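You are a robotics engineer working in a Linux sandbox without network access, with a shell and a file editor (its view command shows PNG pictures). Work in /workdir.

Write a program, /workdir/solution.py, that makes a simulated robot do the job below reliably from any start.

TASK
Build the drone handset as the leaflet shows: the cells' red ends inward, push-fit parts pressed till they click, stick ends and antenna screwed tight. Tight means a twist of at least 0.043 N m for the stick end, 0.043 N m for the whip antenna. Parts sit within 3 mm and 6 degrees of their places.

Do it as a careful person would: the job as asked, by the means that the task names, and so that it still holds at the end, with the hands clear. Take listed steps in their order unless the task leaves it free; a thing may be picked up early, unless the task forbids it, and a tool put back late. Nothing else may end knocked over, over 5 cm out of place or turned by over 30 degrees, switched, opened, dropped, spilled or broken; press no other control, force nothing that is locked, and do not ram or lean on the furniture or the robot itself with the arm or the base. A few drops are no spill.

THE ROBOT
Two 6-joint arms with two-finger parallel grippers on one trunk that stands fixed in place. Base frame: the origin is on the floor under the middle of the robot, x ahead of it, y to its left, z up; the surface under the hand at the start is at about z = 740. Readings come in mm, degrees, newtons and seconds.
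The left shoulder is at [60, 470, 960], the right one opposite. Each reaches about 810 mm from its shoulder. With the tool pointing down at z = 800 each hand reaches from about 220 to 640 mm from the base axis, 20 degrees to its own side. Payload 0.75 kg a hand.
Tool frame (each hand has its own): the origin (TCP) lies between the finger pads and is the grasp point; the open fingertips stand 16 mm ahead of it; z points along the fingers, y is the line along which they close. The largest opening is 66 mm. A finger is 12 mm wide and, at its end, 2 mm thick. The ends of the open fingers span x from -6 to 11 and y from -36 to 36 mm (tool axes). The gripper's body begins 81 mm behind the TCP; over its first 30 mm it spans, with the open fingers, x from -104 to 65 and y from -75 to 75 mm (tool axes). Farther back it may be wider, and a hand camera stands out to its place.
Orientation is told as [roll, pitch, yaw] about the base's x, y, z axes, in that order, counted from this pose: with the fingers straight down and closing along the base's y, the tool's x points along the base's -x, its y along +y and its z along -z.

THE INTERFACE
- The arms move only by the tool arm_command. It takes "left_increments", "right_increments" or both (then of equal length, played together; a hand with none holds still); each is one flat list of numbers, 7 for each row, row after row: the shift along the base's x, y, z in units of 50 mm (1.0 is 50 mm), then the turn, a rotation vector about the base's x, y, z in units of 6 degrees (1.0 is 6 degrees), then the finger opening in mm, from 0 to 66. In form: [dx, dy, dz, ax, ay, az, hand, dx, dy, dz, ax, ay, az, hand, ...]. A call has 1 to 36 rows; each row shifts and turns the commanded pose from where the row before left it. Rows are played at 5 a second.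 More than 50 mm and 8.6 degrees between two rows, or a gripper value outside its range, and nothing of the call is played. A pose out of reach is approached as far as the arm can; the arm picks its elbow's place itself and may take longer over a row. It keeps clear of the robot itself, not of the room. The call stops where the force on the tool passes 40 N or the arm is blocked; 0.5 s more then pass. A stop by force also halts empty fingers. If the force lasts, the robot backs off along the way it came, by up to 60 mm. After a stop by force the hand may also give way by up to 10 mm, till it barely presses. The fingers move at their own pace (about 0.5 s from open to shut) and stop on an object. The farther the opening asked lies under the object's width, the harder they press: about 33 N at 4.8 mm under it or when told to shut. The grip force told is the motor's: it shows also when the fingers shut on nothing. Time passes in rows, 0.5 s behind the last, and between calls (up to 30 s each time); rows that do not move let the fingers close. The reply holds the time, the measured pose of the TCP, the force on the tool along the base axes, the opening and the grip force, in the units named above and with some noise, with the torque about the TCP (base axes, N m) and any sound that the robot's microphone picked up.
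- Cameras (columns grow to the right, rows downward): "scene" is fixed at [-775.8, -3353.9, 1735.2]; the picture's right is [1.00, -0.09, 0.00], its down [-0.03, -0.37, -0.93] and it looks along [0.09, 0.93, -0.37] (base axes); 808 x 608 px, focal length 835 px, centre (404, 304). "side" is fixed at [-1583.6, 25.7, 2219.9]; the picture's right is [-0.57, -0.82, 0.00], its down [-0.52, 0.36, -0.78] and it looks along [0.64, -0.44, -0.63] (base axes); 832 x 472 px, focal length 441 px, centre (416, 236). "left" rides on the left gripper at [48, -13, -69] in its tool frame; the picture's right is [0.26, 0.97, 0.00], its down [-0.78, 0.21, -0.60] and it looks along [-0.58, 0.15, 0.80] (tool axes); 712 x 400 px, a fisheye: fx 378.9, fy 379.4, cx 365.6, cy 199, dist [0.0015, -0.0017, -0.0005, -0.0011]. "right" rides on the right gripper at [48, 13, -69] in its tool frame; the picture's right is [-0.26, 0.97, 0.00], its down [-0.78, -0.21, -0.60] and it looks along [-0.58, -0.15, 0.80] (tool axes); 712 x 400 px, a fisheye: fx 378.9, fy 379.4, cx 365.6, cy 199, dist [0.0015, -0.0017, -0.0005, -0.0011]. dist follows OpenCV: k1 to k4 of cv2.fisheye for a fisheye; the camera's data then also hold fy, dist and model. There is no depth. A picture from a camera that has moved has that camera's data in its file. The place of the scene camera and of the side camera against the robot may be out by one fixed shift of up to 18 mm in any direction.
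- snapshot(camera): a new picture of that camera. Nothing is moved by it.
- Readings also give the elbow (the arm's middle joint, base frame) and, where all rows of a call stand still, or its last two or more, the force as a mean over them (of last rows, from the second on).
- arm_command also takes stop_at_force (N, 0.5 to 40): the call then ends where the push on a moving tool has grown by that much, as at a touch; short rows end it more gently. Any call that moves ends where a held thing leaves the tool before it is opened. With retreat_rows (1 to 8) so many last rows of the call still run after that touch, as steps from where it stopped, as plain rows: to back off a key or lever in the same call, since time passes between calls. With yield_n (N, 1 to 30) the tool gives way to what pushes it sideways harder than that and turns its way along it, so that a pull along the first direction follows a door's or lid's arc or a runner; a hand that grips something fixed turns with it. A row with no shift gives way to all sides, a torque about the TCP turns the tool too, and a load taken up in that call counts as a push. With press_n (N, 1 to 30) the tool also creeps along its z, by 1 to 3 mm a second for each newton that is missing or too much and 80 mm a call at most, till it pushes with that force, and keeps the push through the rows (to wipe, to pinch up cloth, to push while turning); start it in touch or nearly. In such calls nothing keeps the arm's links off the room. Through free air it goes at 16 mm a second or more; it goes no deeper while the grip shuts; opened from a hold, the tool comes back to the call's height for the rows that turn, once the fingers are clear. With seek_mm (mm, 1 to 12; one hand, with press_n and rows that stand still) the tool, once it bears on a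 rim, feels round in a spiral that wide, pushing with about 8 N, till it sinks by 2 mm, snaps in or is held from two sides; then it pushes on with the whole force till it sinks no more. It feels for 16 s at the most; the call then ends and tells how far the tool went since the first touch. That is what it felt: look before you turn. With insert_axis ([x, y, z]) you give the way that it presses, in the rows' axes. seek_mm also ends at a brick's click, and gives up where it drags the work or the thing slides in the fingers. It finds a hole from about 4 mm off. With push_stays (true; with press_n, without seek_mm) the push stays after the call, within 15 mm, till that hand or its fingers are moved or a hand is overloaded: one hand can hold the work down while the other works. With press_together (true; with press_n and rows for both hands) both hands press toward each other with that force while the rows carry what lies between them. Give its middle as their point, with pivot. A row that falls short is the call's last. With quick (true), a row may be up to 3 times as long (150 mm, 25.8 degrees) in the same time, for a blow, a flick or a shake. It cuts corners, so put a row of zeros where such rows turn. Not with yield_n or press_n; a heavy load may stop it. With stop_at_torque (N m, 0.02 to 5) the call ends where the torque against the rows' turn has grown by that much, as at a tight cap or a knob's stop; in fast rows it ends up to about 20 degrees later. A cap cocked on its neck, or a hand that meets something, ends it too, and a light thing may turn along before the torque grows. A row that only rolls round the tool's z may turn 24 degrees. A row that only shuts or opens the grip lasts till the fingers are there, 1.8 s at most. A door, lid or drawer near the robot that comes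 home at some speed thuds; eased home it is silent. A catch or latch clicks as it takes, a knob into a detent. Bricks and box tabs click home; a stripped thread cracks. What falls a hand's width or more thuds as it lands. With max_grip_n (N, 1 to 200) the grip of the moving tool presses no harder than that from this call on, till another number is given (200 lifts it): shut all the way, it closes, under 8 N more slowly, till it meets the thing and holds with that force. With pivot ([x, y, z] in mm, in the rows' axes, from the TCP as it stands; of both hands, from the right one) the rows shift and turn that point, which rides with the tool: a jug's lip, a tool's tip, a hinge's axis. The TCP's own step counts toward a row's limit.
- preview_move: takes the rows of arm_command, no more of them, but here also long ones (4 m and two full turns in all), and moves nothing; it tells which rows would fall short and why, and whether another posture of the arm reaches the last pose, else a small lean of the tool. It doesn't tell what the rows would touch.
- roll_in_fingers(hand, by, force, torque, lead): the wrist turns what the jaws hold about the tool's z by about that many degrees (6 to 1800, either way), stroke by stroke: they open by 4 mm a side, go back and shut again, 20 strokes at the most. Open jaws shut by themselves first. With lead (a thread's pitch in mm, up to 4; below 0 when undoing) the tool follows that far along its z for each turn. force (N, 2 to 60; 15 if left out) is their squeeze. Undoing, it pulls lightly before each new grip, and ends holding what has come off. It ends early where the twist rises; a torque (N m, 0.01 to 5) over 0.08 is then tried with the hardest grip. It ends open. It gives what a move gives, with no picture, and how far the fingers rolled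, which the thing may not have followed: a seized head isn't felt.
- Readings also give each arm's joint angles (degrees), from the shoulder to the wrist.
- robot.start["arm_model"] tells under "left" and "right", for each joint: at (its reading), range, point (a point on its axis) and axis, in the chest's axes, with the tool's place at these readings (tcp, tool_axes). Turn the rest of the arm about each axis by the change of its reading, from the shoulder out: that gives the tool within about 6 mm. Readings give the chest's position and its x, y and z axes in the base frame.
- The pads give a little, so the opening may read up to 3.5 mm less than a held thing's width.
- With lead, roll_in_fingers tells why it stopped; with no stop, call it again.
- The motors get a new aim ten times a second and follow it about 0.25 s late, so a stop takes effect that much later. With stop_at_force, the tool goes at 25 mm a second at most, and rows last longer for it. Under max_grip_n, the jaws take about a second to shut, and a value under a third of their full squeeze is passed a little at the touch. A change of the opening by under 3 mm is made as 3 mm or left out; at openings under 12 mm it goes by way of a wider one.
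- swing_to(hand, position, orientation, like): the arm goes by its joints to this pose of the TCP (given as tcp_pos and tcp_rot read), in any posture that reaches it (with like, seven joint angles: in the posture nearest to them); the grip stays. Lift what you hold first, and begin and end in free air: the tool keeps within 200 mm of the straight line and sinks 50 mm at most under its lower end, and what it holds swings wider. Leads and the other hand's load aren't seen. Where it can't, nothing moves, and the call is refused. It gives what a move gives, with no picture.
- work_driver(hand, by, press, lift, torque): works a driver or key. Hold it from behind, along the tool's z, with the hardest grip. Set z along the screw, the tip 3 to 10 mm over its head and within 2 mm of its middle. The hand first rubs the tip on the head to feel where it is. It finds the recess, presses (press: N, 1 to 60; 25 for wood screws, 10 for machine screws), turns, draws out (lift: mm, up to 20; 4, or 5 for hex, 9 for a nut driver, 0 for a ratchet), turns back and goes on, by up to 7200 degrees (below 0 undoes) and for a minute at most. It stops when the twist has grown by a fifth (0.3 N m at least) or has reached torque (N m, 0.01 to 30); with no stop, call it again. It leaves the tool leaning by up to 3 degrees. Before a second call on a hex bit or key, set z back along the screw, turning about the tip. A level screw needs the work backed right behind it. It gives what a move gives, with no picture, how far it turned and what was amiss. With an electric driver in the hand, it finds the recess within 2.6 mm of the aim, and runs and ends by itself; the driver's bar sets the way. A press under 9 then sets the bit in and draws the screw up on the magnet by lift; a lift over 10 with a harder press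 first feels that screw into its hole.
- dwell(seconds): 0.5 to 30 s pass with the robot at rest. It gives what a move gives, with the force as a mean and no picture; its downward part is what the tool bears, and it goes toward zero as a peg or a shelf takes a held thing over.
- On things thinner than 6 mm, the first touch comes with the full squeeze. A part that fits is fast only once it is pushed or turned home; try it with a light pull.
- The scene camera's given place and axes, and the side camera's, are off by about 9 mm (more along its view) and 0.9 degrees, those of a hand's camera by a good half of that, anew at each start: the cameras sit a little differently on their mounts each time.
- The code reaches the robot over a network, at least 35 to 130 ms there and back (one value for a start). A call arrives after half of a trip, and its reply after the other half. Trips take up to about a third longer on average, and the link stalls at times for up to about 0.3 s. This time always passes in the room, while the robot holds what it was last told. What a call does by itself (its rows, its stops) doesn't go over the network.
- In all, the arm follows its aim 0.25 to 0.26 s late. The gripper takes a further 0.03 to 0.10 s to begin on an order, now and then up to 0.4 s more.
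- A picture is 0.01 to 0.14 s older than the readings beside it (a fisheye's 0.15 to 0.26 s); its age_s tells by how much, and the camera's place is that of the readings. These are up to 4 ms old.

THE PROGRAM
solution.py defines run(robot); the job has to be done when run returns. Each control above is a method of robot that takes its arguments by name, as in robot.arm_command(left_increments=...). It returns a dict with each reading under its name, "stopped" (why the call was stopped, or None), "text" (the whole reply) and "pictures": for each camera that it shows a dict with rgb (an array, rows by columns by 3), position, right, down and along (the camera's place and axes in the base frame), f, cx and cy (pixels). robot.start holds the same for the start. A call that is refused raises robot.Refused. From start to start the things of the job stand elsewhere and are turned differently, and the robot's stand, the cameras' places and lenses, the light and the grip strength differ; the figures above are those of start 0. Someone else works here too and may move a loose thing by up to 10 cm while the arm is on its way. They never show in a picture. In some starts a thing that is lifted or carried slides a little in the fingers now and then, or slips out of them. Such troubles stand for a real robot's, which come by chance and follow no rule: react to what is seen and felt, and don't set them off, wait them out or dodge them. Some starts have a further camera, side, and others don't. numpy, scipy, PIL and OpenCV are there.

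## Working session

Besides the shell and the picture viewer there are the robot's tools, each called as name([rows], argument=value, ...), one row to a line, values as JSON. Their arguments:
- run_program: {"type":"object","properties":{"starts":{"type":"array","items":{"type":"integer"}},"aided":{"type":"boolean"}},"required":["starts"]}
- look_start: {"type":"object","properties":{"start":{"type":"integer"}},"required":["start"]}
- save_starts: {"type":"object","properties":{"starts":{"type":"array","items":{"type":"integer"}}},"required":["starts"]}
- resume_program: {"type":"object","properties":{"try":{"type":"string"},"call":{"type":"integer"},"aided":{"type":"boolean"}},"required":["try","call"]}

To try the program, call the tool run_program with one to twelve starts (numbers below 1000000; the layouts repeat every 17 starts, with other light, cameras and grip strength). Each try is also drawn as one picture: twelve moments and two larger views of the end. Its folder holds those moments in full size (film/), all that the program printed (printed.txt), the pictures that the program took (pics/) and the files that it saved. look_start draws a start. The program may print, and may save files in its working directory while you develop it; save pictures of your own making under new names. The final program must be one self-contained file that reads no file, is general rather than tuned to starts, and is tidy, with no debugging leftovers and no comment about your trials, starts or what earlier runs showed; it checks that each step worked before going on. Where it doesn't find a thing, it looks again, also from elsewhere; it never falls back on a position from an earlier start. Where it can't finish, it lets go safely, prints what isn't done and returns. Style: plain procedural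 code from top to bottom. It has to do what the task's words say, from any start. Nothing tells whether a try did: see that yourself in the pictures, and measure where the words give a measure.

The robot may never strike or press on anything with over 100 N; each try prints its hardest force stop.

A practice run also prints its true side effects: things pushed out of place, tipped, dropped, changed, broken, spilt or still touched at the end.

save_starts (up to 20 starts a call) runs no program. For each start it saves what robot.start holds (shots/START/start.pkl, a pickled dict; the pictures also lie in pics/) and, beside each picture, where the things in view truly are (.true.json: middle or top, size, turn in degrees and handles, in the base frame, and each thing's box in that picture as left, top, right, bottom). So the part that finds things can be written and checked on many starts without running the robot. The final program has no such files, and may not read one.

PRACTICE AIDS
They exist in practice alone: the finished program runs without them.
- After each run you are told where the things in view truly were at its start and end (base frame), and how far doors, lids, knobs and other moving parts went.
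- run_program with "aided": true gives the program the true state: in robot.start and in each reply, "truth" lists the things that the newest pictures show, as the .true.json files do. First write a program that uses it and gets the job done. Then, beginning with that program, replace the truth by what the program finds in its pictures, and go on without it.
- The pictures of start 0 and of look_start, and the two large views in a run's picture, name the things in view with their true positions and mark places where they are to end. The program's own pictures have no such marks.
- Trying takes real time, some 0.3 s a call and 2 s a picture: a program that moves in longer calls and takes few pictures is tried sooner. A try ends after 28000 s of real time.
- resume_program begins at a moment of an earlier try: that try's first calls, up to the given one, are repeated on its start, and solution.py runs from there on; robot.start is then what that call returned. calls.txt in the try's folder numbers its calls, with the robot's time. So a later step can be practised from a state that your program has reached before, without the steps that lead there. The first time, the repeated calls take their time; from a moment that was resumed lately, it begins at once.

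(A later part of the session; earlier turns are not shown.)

```bash
cd /workdir && cat src/25_parts.py src/30_vision.py
```

```text
# ---------------------------------------------------------------- the kinds of parts and their seats

def describe(hue, area, symmetry, middle, widths, tip, ups=(Z,), spare=()):
    """A kind of part.

    hue, area: the colour patch that gives it away; symmetry: how often it repeats round its z (0 for round);
    middle: where it is gripped; widths: its width there along x and y; tip: how high over its foot the fingers end
    when it is fitted; ups: the directions that may point up when it lies on the table; spare: further holds, each as
    point, closing direction and width, that will do for carrying it.
    """
    axes = [(turn(degrees * Z) @ X, widths[0]) for degrees in range(0, 180, 15)] if not symmetry else zip((X, Y), widths)
    holds = [Record(point=np.array(middle, float), axis=axis, width=width, cost=0) for axis, width in axes if width]
    holds += [Record(point=np.array(point, float), axis=axis, width=width, cost=45 if axis is Z else 25) for point, axis, width in spare]
    return Record(hue=hue, area=area, symmetry=symmetry, middle=holds[0].point, holds=holds, tip=tip, ups=ups)


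KINDS = {
    "front shell": describe("white", 17000, 1, (0, 24, 26), (14.4, 24), 21.5),
    "gimbal": describe("dark", 2600, 4, (0, 0, 16), (45.8, 45.8), 11),
    "main board": describe("green", 2800, 1, (0, 0, 7), (43.9, None), 3),
    "display": describe("blue", 600, 2, (0, 0, 12), (38, 26.1), 6),
    "radio module": describe("grey", 650, 2, (0, 0, 6), (28, 24), 4.7),
    "fan": describe("dark", 550, 4, (0, 0, 5), (22.6, 22.6), 2.5),
    "cell": describe("green", 950, 1, (0, 0, 9), (None, 17.6), 4, spare=[((x, 0, 9), Y, 17.6) for x in (-16, 16)]),
    "speaker": describe("dark", 420, 0, (0, 0, 7), (26, 26), 7),
    "switch": describe("yellow", 400, 4, (0, 0, 15), (13.7, 13.7), 11.5, (X, Z),
                       [((0, 0, z), axis, width) for z, width in ((6, 13.7), (33, 6.2)) for axis in (X, Y)]
                       + [((0, 0, 23.7), Z, 47.5)]),
    "knob": describe("blue", 330, 0, (0, 0, 8), (17, 17), 4),
    "stick end": describe("red", 280, 0, (0, 0, 10), (12.8, 12.8), 7, (X, Z), [((0, 0, 10), Z, 19.9)]),
    "antenna": describe("dark", 450, 0, (0, 0, 30), (10.9, 10.9), 24, (Z, X)),
}


def seat(kind, x, y, z, rim, joint="lies", yaw=0, hover=None):
    """A place in the back shell.

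    rim: how far above it the part has to find its way in; joint: whether it lies, clicks or screws there; hover: how
    far above it the part is lined up.
    """
    return Record(kind=kind, pose=frame((x, y, z), yaw * Z), rim=rim, joint=joint, hover=hover or rim + 5)


SEATS = ([seat("main board", 0, 6, FLOOR, 7.6),
          seat("display", 0, -10, FLOOR + 8.1, 3.3, "clicks"),
          seat("radio module", 0, 24.8, FLOOR + 8.1, 3.3, "clicks"),
          seat("fan", 0, 24.8, FLOOR + 18.1, 3.6, "clicks"),
          seat("cell", 53, -48, 11, 14, yaw=180), seat("cell", -53, -48, 11, 14),
          seat("speaker", 0, -50, FLOOR, 4, "clicks")]
         + [seat("switch", x, 52, FLOOR, 8.7, "clicks") for x in (74, 49, -49, -74)]
         + [seat("gimbal", x, 3, FLOOR, 6.9) for x in (55, -55)]
         + [seat("front shell", 0, 0, 16, 7.3, "clicks", hover=24)]
         + [seat("knob", x, 54, 36, 9.1, "clicks") for x in (24, -24)]
         + [seat("stick end", x, 3, FLOOR + 37, 9.5, "screws") for x in (55, -55)]
         + [seat("antenna", 0, 57, 38.8, 6.8, "screws")])


def middle_of(part):
    return apply(part.pose, KINDS[part.kind].middle)


def upper_side(pose):
    """The axis of a part, in its own frame, that points up most nearly."""
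    return max(np.vstack([np.eye(3), -np.eye(3)]), key=lambda axis: pose[2, :3] @ axis)


def laid_down(kind, pose, up):
    """This pose of a part, turned about its middle till `up` points up, and let down onto the table."""
    now = pose[:3, :3] @ up
    axis = np.cross(now, Z)
    rotation = turn(unit(axis if norm(axis) > 1e-6 else X) * angle(now, Z)) @ pose[:3, :3]
    place = apply(pose, KINDS[kind].middle) - rotation @ KINDS[kind].middle
    return frame((*place[:2], world.table - (MODELS[kind].points @ up).min()), rotation)


def turned(part, degrees):
    """The part's pose turned about the plumb line through its middle."""
    return frame(middle_of(part), degrees * Z) @ frame(-middle_of(part)) @ part.pose
# ---------------------------------------------------------------- pictures

WIDTH, HEIGHT = 712, 400


def project(points):
    """Pixels of points given in a hand camera's frame."""
    radius = np.hypot(points[..., 0], points[..., 1]) + 1e-9
    theta = np.arctan2(radius, points[..., 2])
    stretch = theta * np.polyval(world.lens.bend, theta * theta) / radius
    return points[..., :2] * stretch[..., None] * world.lens.focal + world.lens.centre


def rays(pixels):
    """Unit directions of pixels in a hand camera's frame."""
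    plane = (pixels - world.lens.centre) / world.lens.focal
    theta = radius = norm(plane, axis=-1) + 1e-9
    for _ in range(3):
        theta = radius / np.polyval(world.lens.bend, theta * theta)
    return np.concatenate([plane * (np.sin(theta) / radius)[..., None], np.cos(theta)[..., None]], -1)


def sample(image, pixels):
    """Values of an image at a two-dimensional array of pixels."""
    return cv2.remap(image, pixels.astype(np.float32), None, cv2.INTER_CUBIC, borderMode=cv2.BORDER_REPLICATE)


def silhouette(solids, in_camera, grow=0):
    """Mask of the pixels that these solids cover."""
    mask = np.zeros((HEIGHT, WIDTH), np.uint8)
    for solid in solids:
        points = np.concatenate([solid.starts + (solid.ends - solid.starts) * share for share in (0, 0.25, 0.5, 0.75)])
        points = apply(in_camera, points)
        if points[:, 2].min() > 0:
            cv2.fillConvexPoly(mask, cv2.convexHull(project(points).round().astype(np.int32)), 1)
    return cv2.dilate(mask, np.ones((2 * grow + 1, 2 * grow + 1))) > 0


def camera_pose(view):
    return true_pose(view.hand, view.joints) @ arms[view.hand].mount


def stated_pose(picture):
    return twist(untwist(frame(picture["position"], np.array([picture[key] for key in ("right", "down", "along")]).T)))


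def take_view(hand):
    """A picture from a hand camera, with its colours scaled so that the table always looks the same."""
    arm = arms[hand]
    picture = world.robot.snapshot(camera=hand)["pictures"][hand]
    arm.joints = inverse(hand, stated_pose(picture) @ inv(arm.stated_mount))
    view = Record(hand=hand, joints=arm.joints, gap=arm.gap)
    view.free = ~silhouette(finger_solids(view.gap), inv(arm.mount), 5)
    image = cv2.GaussianBlur(np.asarray(picture["rgb"], np.float32) / 255, (0, 0), 0.6)
    colours = image[::4, ::4][view.free[::4, ::4]] + 0.01
    tints = np.log(colours[:, [0, 2]] / colours[:, [1]])
    bright = colours[:, 1] > 0.6 * np.percentile(colours[:, 1], 75)
    if arm.table_colour is None:
        arm.table_colour = np.median(colours[bright], axis=0)
    alike = bright & (norm(tints - np.log(arm.table_colour[[0, 2]] / arm.table_colour[1]), axis=1) < 0.09)
    table = np.median(colours[alike], axis=0) if alike.mean() > 0.15 else arm.table_colour
    view.image = image * (TABLE / table).astype(np.float32)
    view.hues = hues(cv2.GaussianBlur(view.image, (0, 0), 0.8))
    return view


# ---------------------------------------------------------------- fitting models to pictures

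def cast(solids, origin, directions):
    """For each ray: the distance to the first solid hit, its index (-1 for none) and the normal there."""
    distance = np.full(len(directions), np.inf)
    which, normal = np.full(len(directions), -1), np.zeros((len(directions), 3))
    for k, solid in enumerate(solids):
        toward = solid.middle - origin
        outside = toward @ toward - solid.radius ** 2
        near = np.nonzero(directions @ toward > np.sqrt(outside))[0] if outside > 0 else np.arange(len(directions))
        if not len(near):
            continue
        slope = directions[near] @ solid.normals.T
        depth = (solid.levels - solid.normals @ origin) / np.where(np.abs(slope) < 1e-9, 1e-9, slope)
        entering = np.where(slope < -1e-9, depth, -np.inf)
        entry, leave = entering.max(1), np.where(slope < -1e-9, np.inf, depth).min(1)
        hit = (entry < leave) & (entry > 0) & (entry < distance[near] + 1e-6)
        distance[near[hit]], which[near[hit]] = entry[hit], k
        normal[near[hit]] = solid.normals[entering.argmax(1)[hit]]
    return distance, which, normal


def outline(view, model, in_camera, others=(), hidden=None):
    """The edge points of a model that should show in a view, with their directions and expected colour steps.

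    Other solids, given in the model's frame, hide edges and lend their colours; edges inside `hidden` are left out.
    """
    origin = inv(in_camera)[:3, 3]
    facing = np.einsum("nij,nj->ni", model.normals, origin - model.points) > 0
    index = np.nonzero(np.where(model.smooth, facing[:, 0] != facing[:, 1], facing.any(1)))[0]
    points = apply(in_camera, model.points[index])
    pixels = project(points)
    keep = (points[:, 2] > 5) & ((pixels > 4) & (pixels < [WIDTH - 5, HEIGHT - 5])).all(1)
    keep[keep] = ~(~view.free if hidden is None else hidden)[tuple(pixels[keep].round().astype(int).T[::-1])]
    index, points, pixels = index[keep], points[keep], pixels[keep]
    along = (project(points + 0.01 * model.tangents[index] @ in_camera[:3, :3].T) - pixels) / 0.01
    across = unit(along[:, ::-1] * [-1, 1])
    solids = list(model.solids) + list(others)
    probes = np.vstack([pixels + step * across for step in (-0.05, 0.05, -1.2, 1.2)])
    distance, which, normal = cast(solids, origin, rays(probes) @ in_camera[:3, :3])
    light = 0.5 + 0.5 * np.clip(normal @ (camera_pose(view) @ in_camera)[2, :3], -0.3, 1)
    colour = np.array([s.colour for s in solids] + [TABLE])[which] * np.where(which < 0, 1, light)[:, None]
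    colour, excess = colour.reshape(4, -1, 3), distance.reshape(4, -1)[:2] - norm(points, axis=1)
    steps = colour[3] - colour[2]
    keep = ((np.abs(excess) < 1).any(0) & (excess.min(0) > -1)
            & (np.abs(colour[1] - colour[0]).max(1) > 0.04) & (np.abs(steps).max(1) > 0.04))
    shiny = np.array([s.colour == STEEL for s in solids] + [False])[which].reshape(4, -1)[2:].any(0)
    contrast = norm(steps, axis=1)
    weights = np.minimum(norm(along, axis=1) * model.lengths[index], 8) / 4 * np.minimum(1, 0.3 + contrast / 0.3)
    return Record(points=model.points[index][keep], across=across[keep], weights=weights[keep], contrast=contrast[keep],
                  steps=unit(steps)[keep], either_way=(shiny & (contrast < 0.3))[keep])


def edge_candidates(view, edges, in_camera, reach):
    """Up to four likely positions of each edge point along its normal, and their strengths."""
    pixels = project(apply(in_camera, edges.points))
    along = edges.across[:, ::-1] * [1, -1]
    ticks = np.arange(-reach - 1.5, reach + 1.6, 0.5)
    line = pixels[:, None] + ticks[:, None] * edges.across[:, None]
    profile = sum(sample(view.image, line + k * along[:, None]) for k in (-1.3, 0, 1.3)) / 3
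    slope = (profile[:, 4:] - profile[:, :-4]) / 2
    size = norm(slope, axis=2)
    matching = np.maximum((slope * edges.steps[:, None]).sum(2), 0) ** 2 / (size + 1e-6)
    response = np.where(edges.either_way[:, None], size, matching)
    before, here, after = response[:, :-2], response[:, 1:-1], response[:, 2:]
    peaks = np.where((here > before) & (here >= after), here, 0)
    best = np.argsort(-peaks, axis=1)[:, :4]
    before, here, after, peaks = (np.take_along_axis(v, best, 1) for v in (before, here, after, peaks))
    offsets = ticks[3:-3][best] + 0.25 * (before - after) / np.minimum(before - 2 * here + after, -1e-9)
    strengths = peaks ** 2 / (peaks ** 2 + (0.012 + 0.03 * edges.contrast[:, None]) ** 2)
    return (pixels * edges.across).sum(1)[:, None] + np.where(peaks > 0, offsets, 0), strengths


def fit(view, model, in_camera, prior, reaches=(8, 4, 2.5), expected=None, **scene):
    """Moves a model, held to its expected pose by the prior, till its edges lie on those of the picture."""
    expected = in_camera if expected is None else expected
    result = Record(in_camera=in_camera, score=0, length=0, information=np.zeros((6, 6)))
    for reach in reaches:
        edges = outline(view, model, in_camera, **scene)
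        if len(edges.points) < 8:
            return Record(in_camera=in_camera, score=0, length=0, information=np.zeros((6, 6)))
        positions, strengths = edge_candidates(view, edges, in_camera, reach)
        finest = max(0.9, model.slack * world.lens.focal[0] / norm(apply(in_camera, edges.points), axis=1).mean())
        for blur in np.geomspace(max(reach / 2, finest), finest, 8 if reach > 5 else 4):
            points = apply(in_camera, edges.points)
            here, *nudged = ((project(points + d) * edges.across).sum(1) for d in [0, *0.01 * in_camera[:3, :3].T])
            slopes = (np.array(nudged) - here).T / 0.01
            slopes = np.c_[np.radians(np.cross(edges.points, slopes)), slopes]
            misses = positions - here[:, None]
            votes = strengths * np.exp(-misses ** 2 / (2 * blur ** 2))
            trust = edges.weights / (votes.sum(1) + 0.25) / (0.5 + blur) ** 2 / 2
            information = (slopes.T * trust * votes.sum(1)) @ slopes
            pull = slopes.T @ (trust * (votes * misses).sum(1)) - prior @ untwist(inv(expected) @ in_camera)
            in_camera = in_camera @ twist(np.linalg.solve(information + prior, pull))
        result = Record(in_camera=in_camera, score=np.average(votes.max(1), weights=edges.weights),
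                        length=edges.weights.sum(), information=information)
    return result


def scan(view, model, poses, span, blur, axes=None, **scene):
    """Slides a model, at each of these poses in the camera, over the table; gives (match, pose), best first."""
    smooth = cv2.GaussianBlur(view.image, (0, 0), blur)
    gradient = np.stack([cv2.Sobel(smooth, -1, 1, 0), cv2.Sobel(smooth, -1, 0, 1)]) / 8
    gradient /= np.sqrt((gradient ** 2).sum((0, 3), keepdims=True) + (0.025 / blur) ** 2)
    axes = camera_pose(view)[:2, :3] if axes is None else axes
    found = []
    for pose in poses:
        edges = outline(view, model, pose, **scene)
        if len(edges.points) < 8:
            continue
        some = slice(None, None, max(1, len(edges.points) // 200))
        points = apply(pose, edges.points[some])
        step = blur * norm(points.mean(0)) / world.lens.focal[0]
        ticks = np.arange(-np.ceil(span / step), np.ceil(span / step) + 1) * step
        shifts = np.array(list(itertools.product(ticks, ticks))) @ axes
        pixels = project(points[:, None] + shifts).astype(np.float32)
        slope = sum(cv2.remap(gradient[k], pixels, None, cv2.INTER_LINEAR) * edges.across[some, k, None, None]
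                    for k in (0, 1))
        response = np.einsum("nkc,nc->nk", slope, edges.steps[some])
        response = np.where(response > 0, 1, -0.3) * response ** 2
        response = np.where(edges.either_way[some, None], 0.6 * (slope ** 2).sum(2), response)
        match = np.average(response, axis=0, weights=edges.weights[some]).astype(np.float32)
        peaks = np.nonzero(match >= cv2.dilate(match.reshape(len(ticks), -1), np.ones((3, 3))).ravel())[0]
        found += [(match[k], shifted(pose, shifts[k])) for k in peaks[np.argsort(-match[peaks])[:2]]]
    return sorted(found, key=lambda entry: -entry[0])


def search(view, model, poses, span, prior, blur=2.0, tries=3, reaches=(7, 4, 2.5), axes=None, **scene):
    """The best fit among the most promising places that a scan finds."""
    starts = [pose for _, pose in scan(view, model, poses, span, blur, axes, **scene)[:tries]] + poses[:1]
    return max((fit(view, model, pose, prior, reaches, **scene) for pose in starts), key=lambda found: found.score)


def fuse(pose, prior, sightings, doubt):
    """Joins sightings (pose, information) into one pose; `doubt` is the information of each camera's own pose."""
    total, pull = prior.copy(), np.zeros(6)
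    for seen, information in sightings:
        information = information @ inv(information + doubt) @ doubt
        total += information
        pull += information @ untwist(inv(pose) @ seen)
    return pose @ twist(np.linalg.solve(total, pull))
```

```bash
cd /workdir && cat src/40_motion.py src/50_calibration.py
```

```text
# ---------------------------------------------------------------- moving

OPEN = 66.0


def send(hand, rows, **options):
    increments = [float(value) for row in rows for value in row]
    return note(world.robot.arm_command(**{hand + "_increments": increments}, **options))


def slacken(hand):
    """Brings the remembered command back into the band that friction allows around the measured joints."""
    joints = arms[hand].joints
    rest = joints - sag(joints)
    arms[hand].aim = np.clip(arms[hand].aim, rest - STICTION, rest + STICTION)


def drive(hand, aims, speed=35.0, pause=2, free=True, **options):
    """Takes the joint command through these aims; tells whether it got there."""
    arm = arms[hand]
    rows = []
    for aim in aims:
        for count in itertools.count(int(np.abs(aim - arm.aim).max() / 9) + 1):
            poses = forward(hand, np.linspace(arm.aim, aim, count + 1))
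            steps = np.array([np.r_[(b - a)[:3, 3], untwist(b @ inv(a))[:3]] for a, b in zip(poses, poses[1:])])
            if norm(steps[:, :3], axis=1).max() < speed and norm(steps[:, 3:], axis=1).max() < 8.4:
                break
        rows += [[*step[:3] / 50, *step[3:] / 6, arm.opening] for step in steps]
        arm.aim = aim
    rows += [[0] * 6 + [arm.opening]] * pause
    stopped = None
    for first in range(0, len(rows), 36):
        stopped = send(hand, rows[first:first + 36], **options)["stopped"]
        if stopped:
            break
    if free or stopped:
        slacken(hand)
    return not stopped


def aim_for(hand, pose, coming_from):
    """The joint command that brings the tool to rest at a pose, given the joint angles that it comes from."""
    joints = joints_for(hand, pose)
    return joints - sag(joints) + FRICTION * np.clip((joints - coming_from) / 0.3, -1, 1)


def move(hand, *poses, gap=None, **options):
    """Moves the tool through these poses, from each to the next by turning the joints evenly."""
    arm = arms[hand]
    if gap is not None:
        arm.opening = float(np.clip(gap, 0, OPEN))
    origins = [arms[hand].joints] + [joints_for(hand, pose) for pose in poses]
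    return drive(hand, [aim_for(hand, pose, origin) for pose, origin in zip(poses, origins)], **options)


def nudge(hand, shift, point=15 * Z, push=None):
    """Shifts a point of the tool a little, by the plain shift that friction lets come closest to it.

    Waist, shoulder and elbow each stick or slide, while the wrist follows its command. With `push` the tool bears on
    something: the shoulder stays where it is, and its command goes down by that much.
    """
    arm = arms[hand]
    poses = forward(hand, arm.joints + np.vstack([np.zeros(6), 0.01 * np.eye(6)]))
    slopes = np.array([apply(pose, point) - apply(poses[0], point) for pose in poses[1:]]).T / 0.01
    turns = np.array([untwist(pose @ inv(poses[0]))[:3] for pose in poses[1:]]).T / 0.01
    follow = -np.linalg.solve(turns[:, 3:], turns[:, :3])
    band = STICTION[:3]
    lead = np.clip((arm.aim + sag(arm.joints) - arm.joints)[:3], -band, band)
    weights = np.array([1, 1, 0.6 if push is None else 0])
    choices = []
    for sense in map(np.array, itertools.product((0, -1, 1), (0, -1, 1) if push is None else (0,), (0, -1, 1))):
        low = np.where(sense < 0, -9, np.where(sense > 0, band, -band) - lead)
        high = np.where(sense > 0, 9, np.where(sense < 0, -band, band) - lead)
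        if push is not None:
            low[1], high[1] = -push / slopes[2, 1] + np.array([0, 1e-6])
        moving = slopes[:, :3] * np.abs(sense)
        matrix = np.vstack([(moving + slopes[:, 3:] @ follow) * weights[:, None], 0.3 * np.eye(3), np.diag(0.25 * (sense == 0))])
        wanted = np.r_[(shift - moving @ (lead - sense * band)) * weights, np.zeros(3), -0.25 * lead * (sense == 0)]
        best = lsq_linear(matrix, wanted, (low, high), method="bvls")
        choices.append((best.cost, best.x))
    step = min(choices, key=lambda choice: choice[0])[1]
    return drive(hand, [arm.aim + np.r_[step, follow @ step]], pause=1)


def settle(hand, pose, within, point=15 * Z, tries=4):
    """Nudges the tool till a point of it is where this pose has it, within so much sideways and in height."""
    for _ in range(tries):
        miss = apply(pose, point) - apply(tool_pose(hand), point)
        if norm(miss[:2]) < within[0] and abs(miss[2]) < within[1]:
            return
        if not nudge(hand, miss, point):
            raise Trouble("the arm was stopped")


def hand_points(hand):
    """Points on the gripper and on what it holds, in the tool frame."""
    part = arms[hand].holding
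    held = apply(part.in_hand, some_points(part.kind)) if part else np.zeros((0, 3))
    return np.vstack([finger_points(max(arms[hand].gap, arms[hand].opening))[::3], BODY_POINTS, held])


def lifted(hand, pose, rise):
    """A pose that much above this one; drawn in, or else swung up from the shoulder, if it would be out of reach."""
    inward = unit((shoulder(hand) - pose[:3, 3]) * [1, 1, 0])
    choices = [shifted(pose, max(0, rise) * Z + back * inward) for back in range(0, 30, 5)]
    swing = np.degrees(max(0, rise) / norm((shoulder(hand) - pose[:3, 3])[:2]))
    swung = true_pose(hand, joints_for(hand, pose) - [0, swing, 0, 0, 0, 0])
    return next((choice for choice in choices if reachable(hand, choice)), swung)


def route(hand, goal):
    """Two poses, over the tool and over the goal, between which the hand clears everything on the table."""
    points, ends = hand_points(hand), np.array([tool_pose(hand), goal])
    heights = widened(height_map(), 12) if world.clutter is not None else np.full(MAP_SIZE, TALLEST + 10)
    lowest = (points @ ends[:, 2, :3].T + ends[:, 2, 3]).min(0) - world.table
    level = 25
    for _ in range(6):
        above = [lifted(hand, pose, level - low) for pose, low in zip(ends, lowest)]
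        way = true_pose(hand, np.linspace(*joints_for(hand, np.array(above)), 50))
        lacking = 18 - headroom(heights, way, points).min()
        if lacking < 1:
            break
        level = max(level, lowest.min()) + lacking
    return above


def parking(hand):
    return frame((290, 450 * SIDE[hand], world.table + 230), TOOL_DOWN)


def travel(hand, pose, gap=None, speed=40.0):
    """Goes to a pose over everything on the table, after the other arm has got out of the way."""
    for other in HANDS:
        if other != hand and norm(tool_pose(other)[:3, 3] - parking(other)[:3, 3]) > 60:
            move(other, *route(other, parking(other)), parking(other), speed=48, pause=0)
    start, world.goal = tool_pose(hand), (hand, pose)
    up, across = route(hand, pose)
    way = [step for step, end in ((up, start), (across, pose)) if norm(step[:3, 3] - end[:3, 3]) > 3]
    if not move(hand, *way, pose, gap=gap, speed=speed) or norm((tool_pose(hand) - pose)[:3, 3]) > 20:
        raise Trouble("the arm was stopped on its way")


def looking(hand, target, distance, azimuth, elevation, roll=0):
    """The tool pose whose camera looks at a point from that far, in that direction, that steeply downward."""
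    camera = frame(target, azimuth * Z) @ frame(rotation=(90 + elevation) * Y) @ frame(-distance * Z, (90 + roll) * Z)
    return camera @ inv(arms[hand].mount)


# ---------------------------------------------------------------- calibration

NOMINAL_TABLE = 740.0


def begin(robot):
    """Sets up the records of the two arms and the world from the first readings."""
    picture = robot.start["pictures"]["left"]
    world.robot, world.table, world.clutter, world.parts, world.reserved = robot, NOMINAL_TABLE, None, [], []
    world.rounds, world.clicks, world.failures, world.goal = 0, 0, [], None
    world.lens = Record(focal=np.array([picture["f"], picture["fy"]]), centre=np.array([picture["cx"], picture["cy"]]),
                        bend=np.r_[np.asarray(picture["dist"])[::-1], 1])
    for hand in HANDS:
        arms[hand] = Record(offsets=np.zeros(6), shift=np.zeros(3), table_colour=None, opening=OPEN, holding=None)
    note(robot.start)
    for hand, arm in arms.items():
        arm.mount = arm.stated_mount = inv(tool_pose(hand)) @ stated_pose(robot.start["pictures"][hand])
        arm.aim = arm.joints - sag(arm.joints)


def find_mount(hand):
    """Finds where the camera sits on the gripper, from the outlines of the fingers at two openings."""
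    arm = arms[hand]
    nominal, nothing, sightings = inv(arm.mount), np.zeros((HEIGHT, WIDTH), bool), []
    prior = spread(0.5, 6)
    for gap in (OPEN, 24):
        move(hand, gap=gap, pause=4)
        view = take_view(hand)
        model = make_model(finger_solids(view.gap), 1.5, 0)
        starts = [inv(arm.mount)] if sightings else [shifted(nominal, depth * Z) for depth in range(-12, 13, 3)]
        found = search(view, model, starts, 2 if sightings else 12, prior, 3, 5, (10, 6, 4, 2.5), np.eye(3)[:2],
                       hidden=nothing)
        if found.score < 0.5:
            raise Trouble("the fingers were not recognised in the picture")
        sightings.append((found.in_camera, found.information))
        arm.mount = inv(fuse(nominal, prior, sightings, spread(0.05, 0.05)))
    arm.finger_mount = arm.mount
    arm.opening = OPEN


def adjust(sightings):
    """Finds the joint offsets, camera mounts, table height and shell pose that explain the sightings best.

    The tool's position is taken to read nearly true in a middle posture; each arm is shifted as a whole to that end.
    """
    shell, middle = world.shell, np.array([0, 18, 102, 0, 60, 0.0])
    of_arm = [1.2, 0.4, 0.4, 3, 2, 3, 0.15, 0.15, 0.15, 0.25, 0.25, 0.4, 1.2, 1.2, 1.2]
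    scale = np.r_[of_arm, of_arm, 20, 50, 50, 1.5]

    def misses(values):
        for (hand, arm), own in zip(arms.items(), (values * scale)[:30].reshape(2, 15)):
            arm.offsets, arm.mount = own[:6], twist(own[6:12]) @ arm.finger_mount
            arm.shift = own[12:] + (forward(hand, middle) - forward(hand, middle + arm.offsets))[:3, 3]
        yaw, x, y, z = (values * scale)[30:]
        world.table = NOMINAL_TABLE + z
        world.shell = frame((shell[0, 3] + x, shell[1, 3] + y, world.table), turn(yaw * Z) @ shell[:3, :3])
        seen = np.array([untwist(inv(camera_pose(view) @ found.in_camera) @ world.shell) @ weight
                         for view, found, weight in sightings])
        return seen, 1 / np.sqrt(1 + (seen ** 2).sum(1, keepdims=True) / 16)

    values, each = np.zeros(len(scale)), np.eye(len(scale))
    for step in range(6):
        seen, trust = misses(values)
        trust = trust if step > 1 else 1
        slopes = np.array([((misses(values + 0.01 * one)[0] - seen) * trust).ravel() / 0.01 for one in each]).T
        values -= np.linalg.solve(slopes.T @ slopes + each, slopes.T @ (seen * trust).ravel() + values)
    misses(values)


def sight_shell(view, span, turns):
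    """Looks for the bare back shell near where it is expected; gives a sighting for `adjust`, or None."""
    model, camera = MODELS["back shell"], camera_pose(view)
    poses = [inv(camera) @ world.shell @ frame(rotation=degrees * Z) for degrees in turns]
    found = search(view, model, poses, span, spread(4, 15), 3 if span > 10 else 2, 4 if span > 10 else 1, (12, 7, 4))
    found = fit(view, model, found.in_camera, spread(10, 30), (3, 2.5))
    if found.score < 0.42 or found.length < 150:
        return None
    return view, found, np.linalg.cholesky(inv(inv(found.information) + inv(spread(0.12, 0.4))))


def calibrate(hand, sightings):
    """Looks at the back shell in many postures, and adjusts the calibration after each."""
    count = 0
    for nearest, swing, elevation, roll in ((300, 0, 50, 0), (260, -35, 45, 15), (240, 40, 45, -15), (250, 0, 30, 0),
                                            (200, 0, 72, 0), (200, -80, 55, -15), (200, 80, 55, 15), (200, 130, 65, 0),
                                            (200, -130, 65, 0), (280, 20, 35, 25), (300, -20, 65, -25),
                                            (280, -15, 35, -25)):
        target = world.shell[:3, 3] + 10 * Z
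        poses = [looking(hand, target, distance, heading(target - shoulder(hand)) + swing, elevation, roll)
                 for distance in range(nearest, 420, 20)]
        poses = [pose for pose in poses if reachable(hand, pose, 3) and pose[2, 3] > world.table + 105]
        if not poses:
            continue
        move(hand, poses[0]) if count else travel(hand, poses[0])
        sighting = sight_shell(take_view(hand), 40 if count < 3 else 10, (-4, 0, 4) if count < 3 else (0,))
        if sighting:
            count += 1
            sightings.append(sighting)
            adjust(sightings)
    if count < 2:
        raise Trouble("the back shell was not seen well enough to calibrate the %s arm" % hand)
```

```bash
cd /workdir && cat src/60_survey.py src/65_detect.py src/70_map.py
```

```text
# ---------------------------------------------------------------- survey

def on_plane(view, pixels, height):
    """Where the rays of these pixels meet the level plane that high above the table."""
    camera = camera_pose(view)
    directions = rays(np.asarray(pixels, float)) @ camera[:3, :3].T
    drop = np.minimum(directions[..., 2:], -0.05)
    return camera[:3, 3] + directions * (world.table + height - camera[2, 3]) / drop


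def survey_poses(hand, shift=0):
    """Tool poses from which the camera sees this arm's half of the table."""
    columns = (560, 420, 280, 150, 30) if hand == "left" else (-340, -220, -100, 0)
    poses = []
    for x, distance, elevation, ys in ((320, 270, 74, columns), (470, 270, 70, columns[::-1]), (630, 310, 54, columns)):
        for y in ys:
            target = np.array([x + shift, y + shift, world.table])
            choices = [looking(hand, target, distance, 0.6 * heading(target - shoulder(hand)) + shift, elevation - less)
                       for less in range(0, 20, 4)]
            poses += [pose for pose in choices if reachable(hand, pose, 2)][:1]
    return poses


def look_round(hand, shift=0):
    """Pictures of this arm's half of the table."""
    views = []
    for pose in survey_poses(hand, shift):
        move(hand, pose, gap=OPEN) if views else travel(hand, pose, OPEN)
        views.append(take_view(hand))
    return views


def look_about(place):
    """Pictures of the table round a place, from three sides."""
    hand, target, views = "left" if place[1] > -40 else "right", np.r_[place[:2], world.table], []
    for swing, elevation in ((40, 60), (0, 70), (-40, 60)):
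        poses = [looking(hand, target, distance, heading(target - shoulder(hand)) + swing, elevation - less)
                 for less in range(0, 30, 6) for distance in (250, 300)]
        for pose in [pose for pose in poses if reachable(hand, pose, 2)][:1]:
            travel(hand, pose, OPEN)
            views.append(take_view(hand))
    return views


def find_shell(views):
    """Finds the back shell as a large grey patch that its model fits; gives a sighting of it, or None."""
    patches = []
    for view in views:
        red, green, blue = cv2.split(cv2.GaussianBlur(view.image, (0, 0), 2))
        grey = view.free & (blue > 0.9 * red) & (blue < 1.5 * red) & (green < 1.3 * red) & (green > 0.1) & (green < 0.55)
        grey = cv2.morphologyEx(grey.astype(np.uint8), cv2.MORPH_CLOSE, np.ones((15, 15)))
        for contour in cv2.findContours(grey, cv2.RETR_EXTERNAL, cv2.CHAIN_APPROX_SIMPLE)[0]:
            centre, sides, slant = cv2.minAreaRect(on_plane(view, contour[:, 0], 15)[:, :2].astype(np.float32))
            patches.append((norm(np.sort(sides) - [140, 184]), centre, slant, view))
    for _, centre, slant, view in sorted(patches, key=lambda patch: patch[0])[:6]:
        world.shell = frame((*centre, world.table), slant * Z)
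        sighting = sight_shell(view, 20, [quarter + fine for quarter in range(0, 360, 90) for fine in (-4, 0, 4)])
        if sighting:
            seen = camera_pose(view) @ sighting[1].in_camera
            world.shell = frame((*seen[:2, 3], world.table), heading(seen[:, 0]) * Z)
            return sighting
    return None




# ---------------------------------------------------------------- finding the parts

HUES = ("red", "green", "blue", "yellow", "dark", "wood", "table", "white", "grey", "other")


def hues(image):
    """The index in HUES of each pixel."""
    red, green, blue = np.moveaxis(np.maximum(image, 0) + 0.03, -1, 0)
    warm, cool, light = np.log(red / green), np.log(blue / green), np.maximum(np.maximum(red, green), blue)
    rules = [(warm > 0.65) & (cool > -0.8) & (cool < 0.4) & (light > 0.2),
             (warm < -0.35) & (cool < -0.1) & (light > 0.17),
             (warm < -0.3) & (light > 0.23),
             (cool < -1.15) & (light > 0.28),
             light < 0.25,
             (cool < -0.32) & (warm > 0.17),
             (cool < -0.125) & (np.abs(warm - 0.09) < 0.1),
             (light > 0.66) & (np.abs(cool) < 0.2),
             (np.abs(warm) < 0.2) & (np.abs(cool) < 0.25)]
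    return np.select(rules, range(len(rules)), len(rules)).astype(np.uint8)


def patches(view, kind, covered):
    """Places on the table where a view shows a patch like this kind's, each with how unlike it is."""
    spec, camera = KINDS[kind], camera_pose(view)
    mask = ((view.hues == HUES.index(spec.hue)) & view.free & ~covered).astype(np.uint8)
    mask = cv2.morphologyEx(cv2.morphologyEx(mask, cv2.MORPH_OPEN, np.ones((3, 3))), cv2.MORPH_CLOSE, np.ones((7, 7)))
    count, labels, stats, centres = cv2.connectedComponentsWithStats(mask)
    cut = set(labels[cv2.erode(np.pad(view.free[1:-1, 1:-1], 1).astype(np.uint8), np.ones((5, 5))) == 0])
    found = []
    for k in range(1, count):
        place = on_plane(view, centres[k], {"antenna": 50, "display": 21}.get(kind, spec.middle[2] * 0.8))
        distance = norm(place - camera[:3, 3])
        unlike = abs(np.log(stats[k, cv2.CC_STAT_AREA] * (distance / world.lens.focal[0]) ** 2 / spec.area))
        if unlike < 1.2 and distance < 480 and 215 < place[0] < 830 and -500 < place[1] < 700:
            found.append((unlike + distance / 400 + (k in cut), place, view))
    return found


def hue_match(view, kind, in_camera):
    """How well the part's own colour fills its outline in a view, and ends there."""
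    solids, hue = SOLIDS[kind], HUES.index(KINDS[kind].hue)
    inside, near, wide = (silhouette(solids, in_camera, grow) for grow in (0, 3, 7))
    rows, columns = np.nonzero(inside & view.free)
    if len(rows) < 30:
        return 0
    rows, columns = rows[::len(rows) // 400 + 1], columns[::len(rows) // 400 + 1]
    _, which, _ = cast(solids, inv(in_camera)[:3, 3], rays(np.c_[columns, rows]) @ in_camera[:3, :3])
    own = np.r_[hues(np.array([GREY if s.colour == STEEL else s.colour for s in solids])) == hue, False][which]
    filled = (view.hues[rows, columns] == hue)[own].sum() / (own.sum() + 1)
    ring = (view.hues == hue)[wide & ~near & view.free]
    return min(1, filled / 0.7) * (1 - ring.sum() / (len(ring) + 1))


def share_in_view(view, kind, pose):
    """The share of a part that lies in the free part of a view."""
    pixels = project(apply(inv(camera_pose(view)) @ pose, MODELS[kind].points[::5])).round().astype(int)
    inside = ((pixels >= 0) & (pixels < [WIDTH, HEIGHT])).all(1)
    return view.free[tuple(pixels[inside].T[::-1])].sum() / len(pixels)


def yaws(kind, up):
    """The turns on the table that make a part look different."""
    symmetry = KINDS[kind].symmetry if abs(up[2]) > 0.9 else 2 if kind == "stick end" else 1
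    return np.arange(0, 360 / symmetry, 8 if kind == "front shell" else 12) if symmetry else [0]


def settle_pose(part):
    """Takes a part to lie flat on the table unless it is clearly seen not to."""
    if part.kind == "cell" or (KINDS[part.kind].symmetry == 0 and abs(part.pose[2, 2]) < 0.7):
        axis, top, middle = (X, Z, 9 * Z) if part.kind == "cell" else (Z, X, 0 * Z)
        up = part.pose[2, :3]
        roll = np.degrees(np.arctan2(np.cross(top, up) @ axis, top @ up))
        part.pose = part.pose @ frame(middle, roll * axis) @ frame(-middle)
    up = upper_side(part.pose)
    flat = laid_down(part.kind, part.pose, up)
    rise = apply(part.pose, KINDS[part.kind].middle)[2] - apply(flat, KINDS[part.kind].middle)[2]
    part.flat = angle(part.pose[:3, :3] @ up, Z) < 6 and rise < 5
    if part.flat:
        part.pose = flat


def confirm(kind, start, views):
    """Fits a part to several views together; gives it with a merit between 0 and 1."""
    pose, prior = start, spread(5, (4, 4, 3), start)
    for span in (7, 1):
        fits = [search(view, MODELS[kind], [inv(camera_pose(view)) @ pose], span, prior, 1.5, 2, (4, 2.5)) for view in views]
        sightings = [(camera_pose(view) @ found.in_camera, found.information) for view, found in zip(views, fits)]
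        pose = fuse(start, spread(10, 8), sightings, spread(0.7, 1.2))
    merits = [found.score * hue_match(view, kind, found.in_camera) for view, found in zip(views, fits)]
    return Record(kind=kind, pose=pose, seat=None, places=[], merit=np.mean(sorted(merits)[-3:]) * (1 if len(views) > 1 else 0.9))


def examine(kind, place, view, views, up):
    """Fits a kind of part at a place in one view, and checks it in others; gives the part with its merit."""
    model, camera = MODELS[kind], camera_pose(view)
    part = Record(kind=kind, pose=laid_down(kind, frame(place - KINDS[kind].middle), up))
    if kind == "antenna" and up[2] > 0.9:
        part.pose = shifted(part.pose, 10 * Z)
    span = 40 if kind == "front shell" else 14
    found = search(view, model, [inv(camera) @ turned(part, yaw) for yaw in yaws(kind, up)], span,
                   spread((3, 3, 10), (8, 8, 1.5), part.pose), 3 if span > 20 else 2, 4)
    part.pose, part.merit = camera @ found.in_camera, 0
    if found.score * hue_match(view, kind, found.in_camera) < 0.22:
        return part
    shares = [share_in_view(other, kind, part.pose) for other in views]
    distances = [norm(camera_pose(other)[:3, 3] - middle_of(part)) for other in views]
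    best = sorted(range(len(views)), key=lambda k: distances[k] / (shares[k] ** 2 + 0.01))[:4]
    chosen = [views[k] for k in best if shares[k] > 0.5 and distances[k] < 520] or [view]
    part = confirm(kind, part.pose, chosen)
    if up is X and part.merit < 0.62:
        leaning = [shifted(part.pose @ frame(KINDS[kind].middle, lean * Y) @ frame(-KINDS[kind].middle), 2 * Z)
                   for lean in (-20, 20)]
        part = max([part] + [confirm(kind, pose, chosen) for pose in leaning], key=lambda part: part.merit)
    return part


def on_table():
    """The parts that no hand holds; those that are fitted lie where the back shell takes them."""
    for part in world.parts:
        if part.seat is not None:
            part.pose = world.shell @ part.seat
    return [part for part in world.parts if all(part is not arm.holding for arm in arms.values())]


def known_solids():
    """The solids of everything that is known to be on the table, each with its pose."""
    return [(SOLIDS["back shell"], world.shell)] + [(SOLIDS[part.kind], part.pose) for part in on_table()]


def missing(kind):
    return sum(seat.kind == kind for seat in SEATS) - sum(part.kind == kind for part in world.parts)


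def overlaps(part):
    """Whether the middle of a part lies in something that is already known."""
    for solids, pose in known_solids():
        point = apply(inv(pose), middle_of(part))
        if any((solid.normals @ point < solid.levels + 2).all() for solid in solids):
            return True
    return False


def find_parts(views):
    """Adds the parts that these views show and that are not known yet to world.parts, the surest first."""
    covered = [np.any([silhouette(solids, inv(camera_pose(view)) @ pose, 3) for solids, pose in known_solids()], axis=0)
               for view in views]
    tried, candidates = [], []

    def accept(least):
        for part in sorted(candidates, key=lambda part: -part.merit):
            if part.merit > least and missing(part.kind) and not overlaps(part):
                settle_pose(part)
                world.parts.append(part)
                for view, mask in zip(views, covered):
                    mask |= silhouette(SOLIDS[part.kind], inv(camera_pose(view)) @ part.pose, 3)

    for sweep, least in enumerate((0.5, 0.42, 0.34)):
        for kind in filter(missing, KINDS):
            seeds = sorted((seed for view, mask in zip(views, covered) for seed in patches(view, kind, mask)),
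                           key=lambda seed: seed[0])
            for up in KINDS[kind].ups[:sweep + 1]:
                budget, near = 3 + 2 * missing(kind), 50 if kind == "front shell" else 10
                for _, place, view in seeds:
                    if budget and missing(kind) and not any(k == kind and u is up and norm(p - place) < near
                                                            for k, u, p in tried):
                        budget -= 1
                        tried.append((kind, up, place))
                        candidates.append(examine(kind, place, view, views, up))
                        accept(0.64)
        accept(least)


# ---------------------------------------------------------------- what is in the way

MAP_ORIGIN, MAP_SIZE = np.array([150, -560]), (760, 1320)
RACK_HEIGHT, TALLEST = 11, 85


def map_clutter(views):
    """Heights of everything but the parts, per square millimetre: what no view shows to be free counts as filled."""
    cells = np.moveaxis(np.mgrid[:MAP_SIZE[0]:2, :MAP_SIZE[1]:2], 0, -1) + MAP_ORIGIN + 0.5
    heights = np.full(cells.shape[:2], TALLEST, np.float32) if world.clutter is None else world.clutter[::2, ::2].copy()
    for view in views:
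        to_camera = inv(camera_pose(view))
        bare = view.hues == HUES.index("table")
        bare |= np.any([silhouette(solids, to_camera @ pose, 4) for solids, pose in known_solids()], axis=0)
        low = bare | (view.hues == HUES.index("wood"))
        bare, low = (cv2.erode(cv2.medianBlur((mask & view.free).astype(np.uint8), 5), np.ones((5, 5))) for mask in (bare, low))
        near = norm(cells - camera_pose(view)[:2, 3], axis=-1) < 380
        for level in (0, 5, RACK_HEIGHT, 18, 26, 36, 48, 62):
            open_ = near & (heights > level)
            pixels = project(apply(to_camera, np.c_[cells[open_], np.full(open_.sum(), world.table + level)]))
            pixels = np.clip(pixels.round().astype(int) + 1, 0, [WIDTH + 1, HEIGHT + 1])
            free = np.pad(bare if level < RACK_HEIGHT else low, 1)[pixels[:, 1], pixels[:, 0]]
            heights[open_] = np.where(free, level, heights[open_])
    heights[cells[..., 0] < np.where(cells[..., 1] > -370, 278, 262)] = 0
    heights = cv2.medianBlur(heights, 3)
    racks = cv2.morphologyEx((heights == RACK_HEIGHT).astype(np.uint8), cv2.MORPH_OPEN, np.ones((3, 3)))
    for contour in cv2.findContours(racks, cv2.RETR_EXTERNAL, cv2.CHAIN_APPROX_SIMPLE)[0]:
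        corners = cv2.boxPoints(cv2.minAreaRect(contour))
        if cv2.contourArea(contour) > max(500, 0.65 * cv2.contourArea(corners)):
            rack = cv2.fillConvexPoly(np.zeros_like(heights), corners.round().astype(np.int32), RACK_HEIGHT)
            heights = np.maximum(heights, rack)
    world.clutter = np.kron(heights, np.ones((2, 2), np.float32))


def stamp(heights, solids, pose):
    """Raises a height map to the tops of these solids."""
    for solid in solids:
        points = apply(pose, solid.starts)
        cells = np.clip(points[:, :2] - MAP_ORIGIN, 0, np.array(MAP_SIZE) - 1)
        low, high = cells.min(0).astype(int), cells.max(0).astype(int) + 2
        window = heights[low[0]:high[0], low[1]:high[1]]
        hull = cv2.convexHull(((cells - low)[:, ::-1] * 16).astype(np.int32))
        top = cv2.fillConvexPoly(np.zeros_like(window), hull, points[:, 2].max() - world.table, cv2.LINE_4, 4)
        np.maximum(window, top, out=window)


def height_map(*without):
    """Heights above the table of everything that stands on it, except for these parts."""
    heights = world.clutter.copy()
    stamp(heights, SOLIDS["back shell"], world.shell)
    for part in on_table():
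        if not any(part is other for other in without):
            stamp(heights, SOLIDS[part.kind], part.pose)
    return heights


def widened(heights, radius):
    return cv2.dilate(heights, cv2.getStructuringElement(cv2.MORPH_ELLIPSE, (2 * radius + 1, 2 * radius + 1)))


def headroom(heights, poses, points):
    """For each of a stack of poses: how high the lowest of these points stays above a height map."""
    spots = placed(poses, points)
    cells = np.clip((spots[..., :2] - MAP_ORIGIN).round().astype(int), 0, np.array(MAP_SIZE) - 1)
    return (spots[..., 2] - world.table - heights[cells[..., 0], cells[..., 1]]).min(1)


def some_points(kind):
    return MODELS[kind].points[::len(MODELS[kind].points) // 150 + 1]


def finger_points(gap):
    """Points on the two fingers, in the tool frame."""
    back, along, out, side = np.meshgrid([0, 2, 4, 7, 10, 14, 19, 25, 32, 40, 50, 62], np.linspace(0, 1, 5), [0, 1], [-1, 1])
    return np.stack([-1.5 - 0.355 * back + along * (11 + 0.55 * back),
                     side * (gap / 2 + 0.1 * back + out * (1.6 + 0.36 * back)), 15 - back], -1).reshape(-1, 3)


BODY_POINTS = np.array([(x, y, z) for x, z in ((-36, -84), (-24, -63), (-8, -63), (8, -63), (24, -63), (34, -84))
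                        for y in range(-76, 77, 12)]
                       + [(x, y, z) for x, z in ((46, -76), (56, -72), (66, -81), (-50, -100), (-64, -100), (-78, -97),
                                                 (-91, -95), (-104, -95)) for y in range(-30, 31, 12)], float)
```

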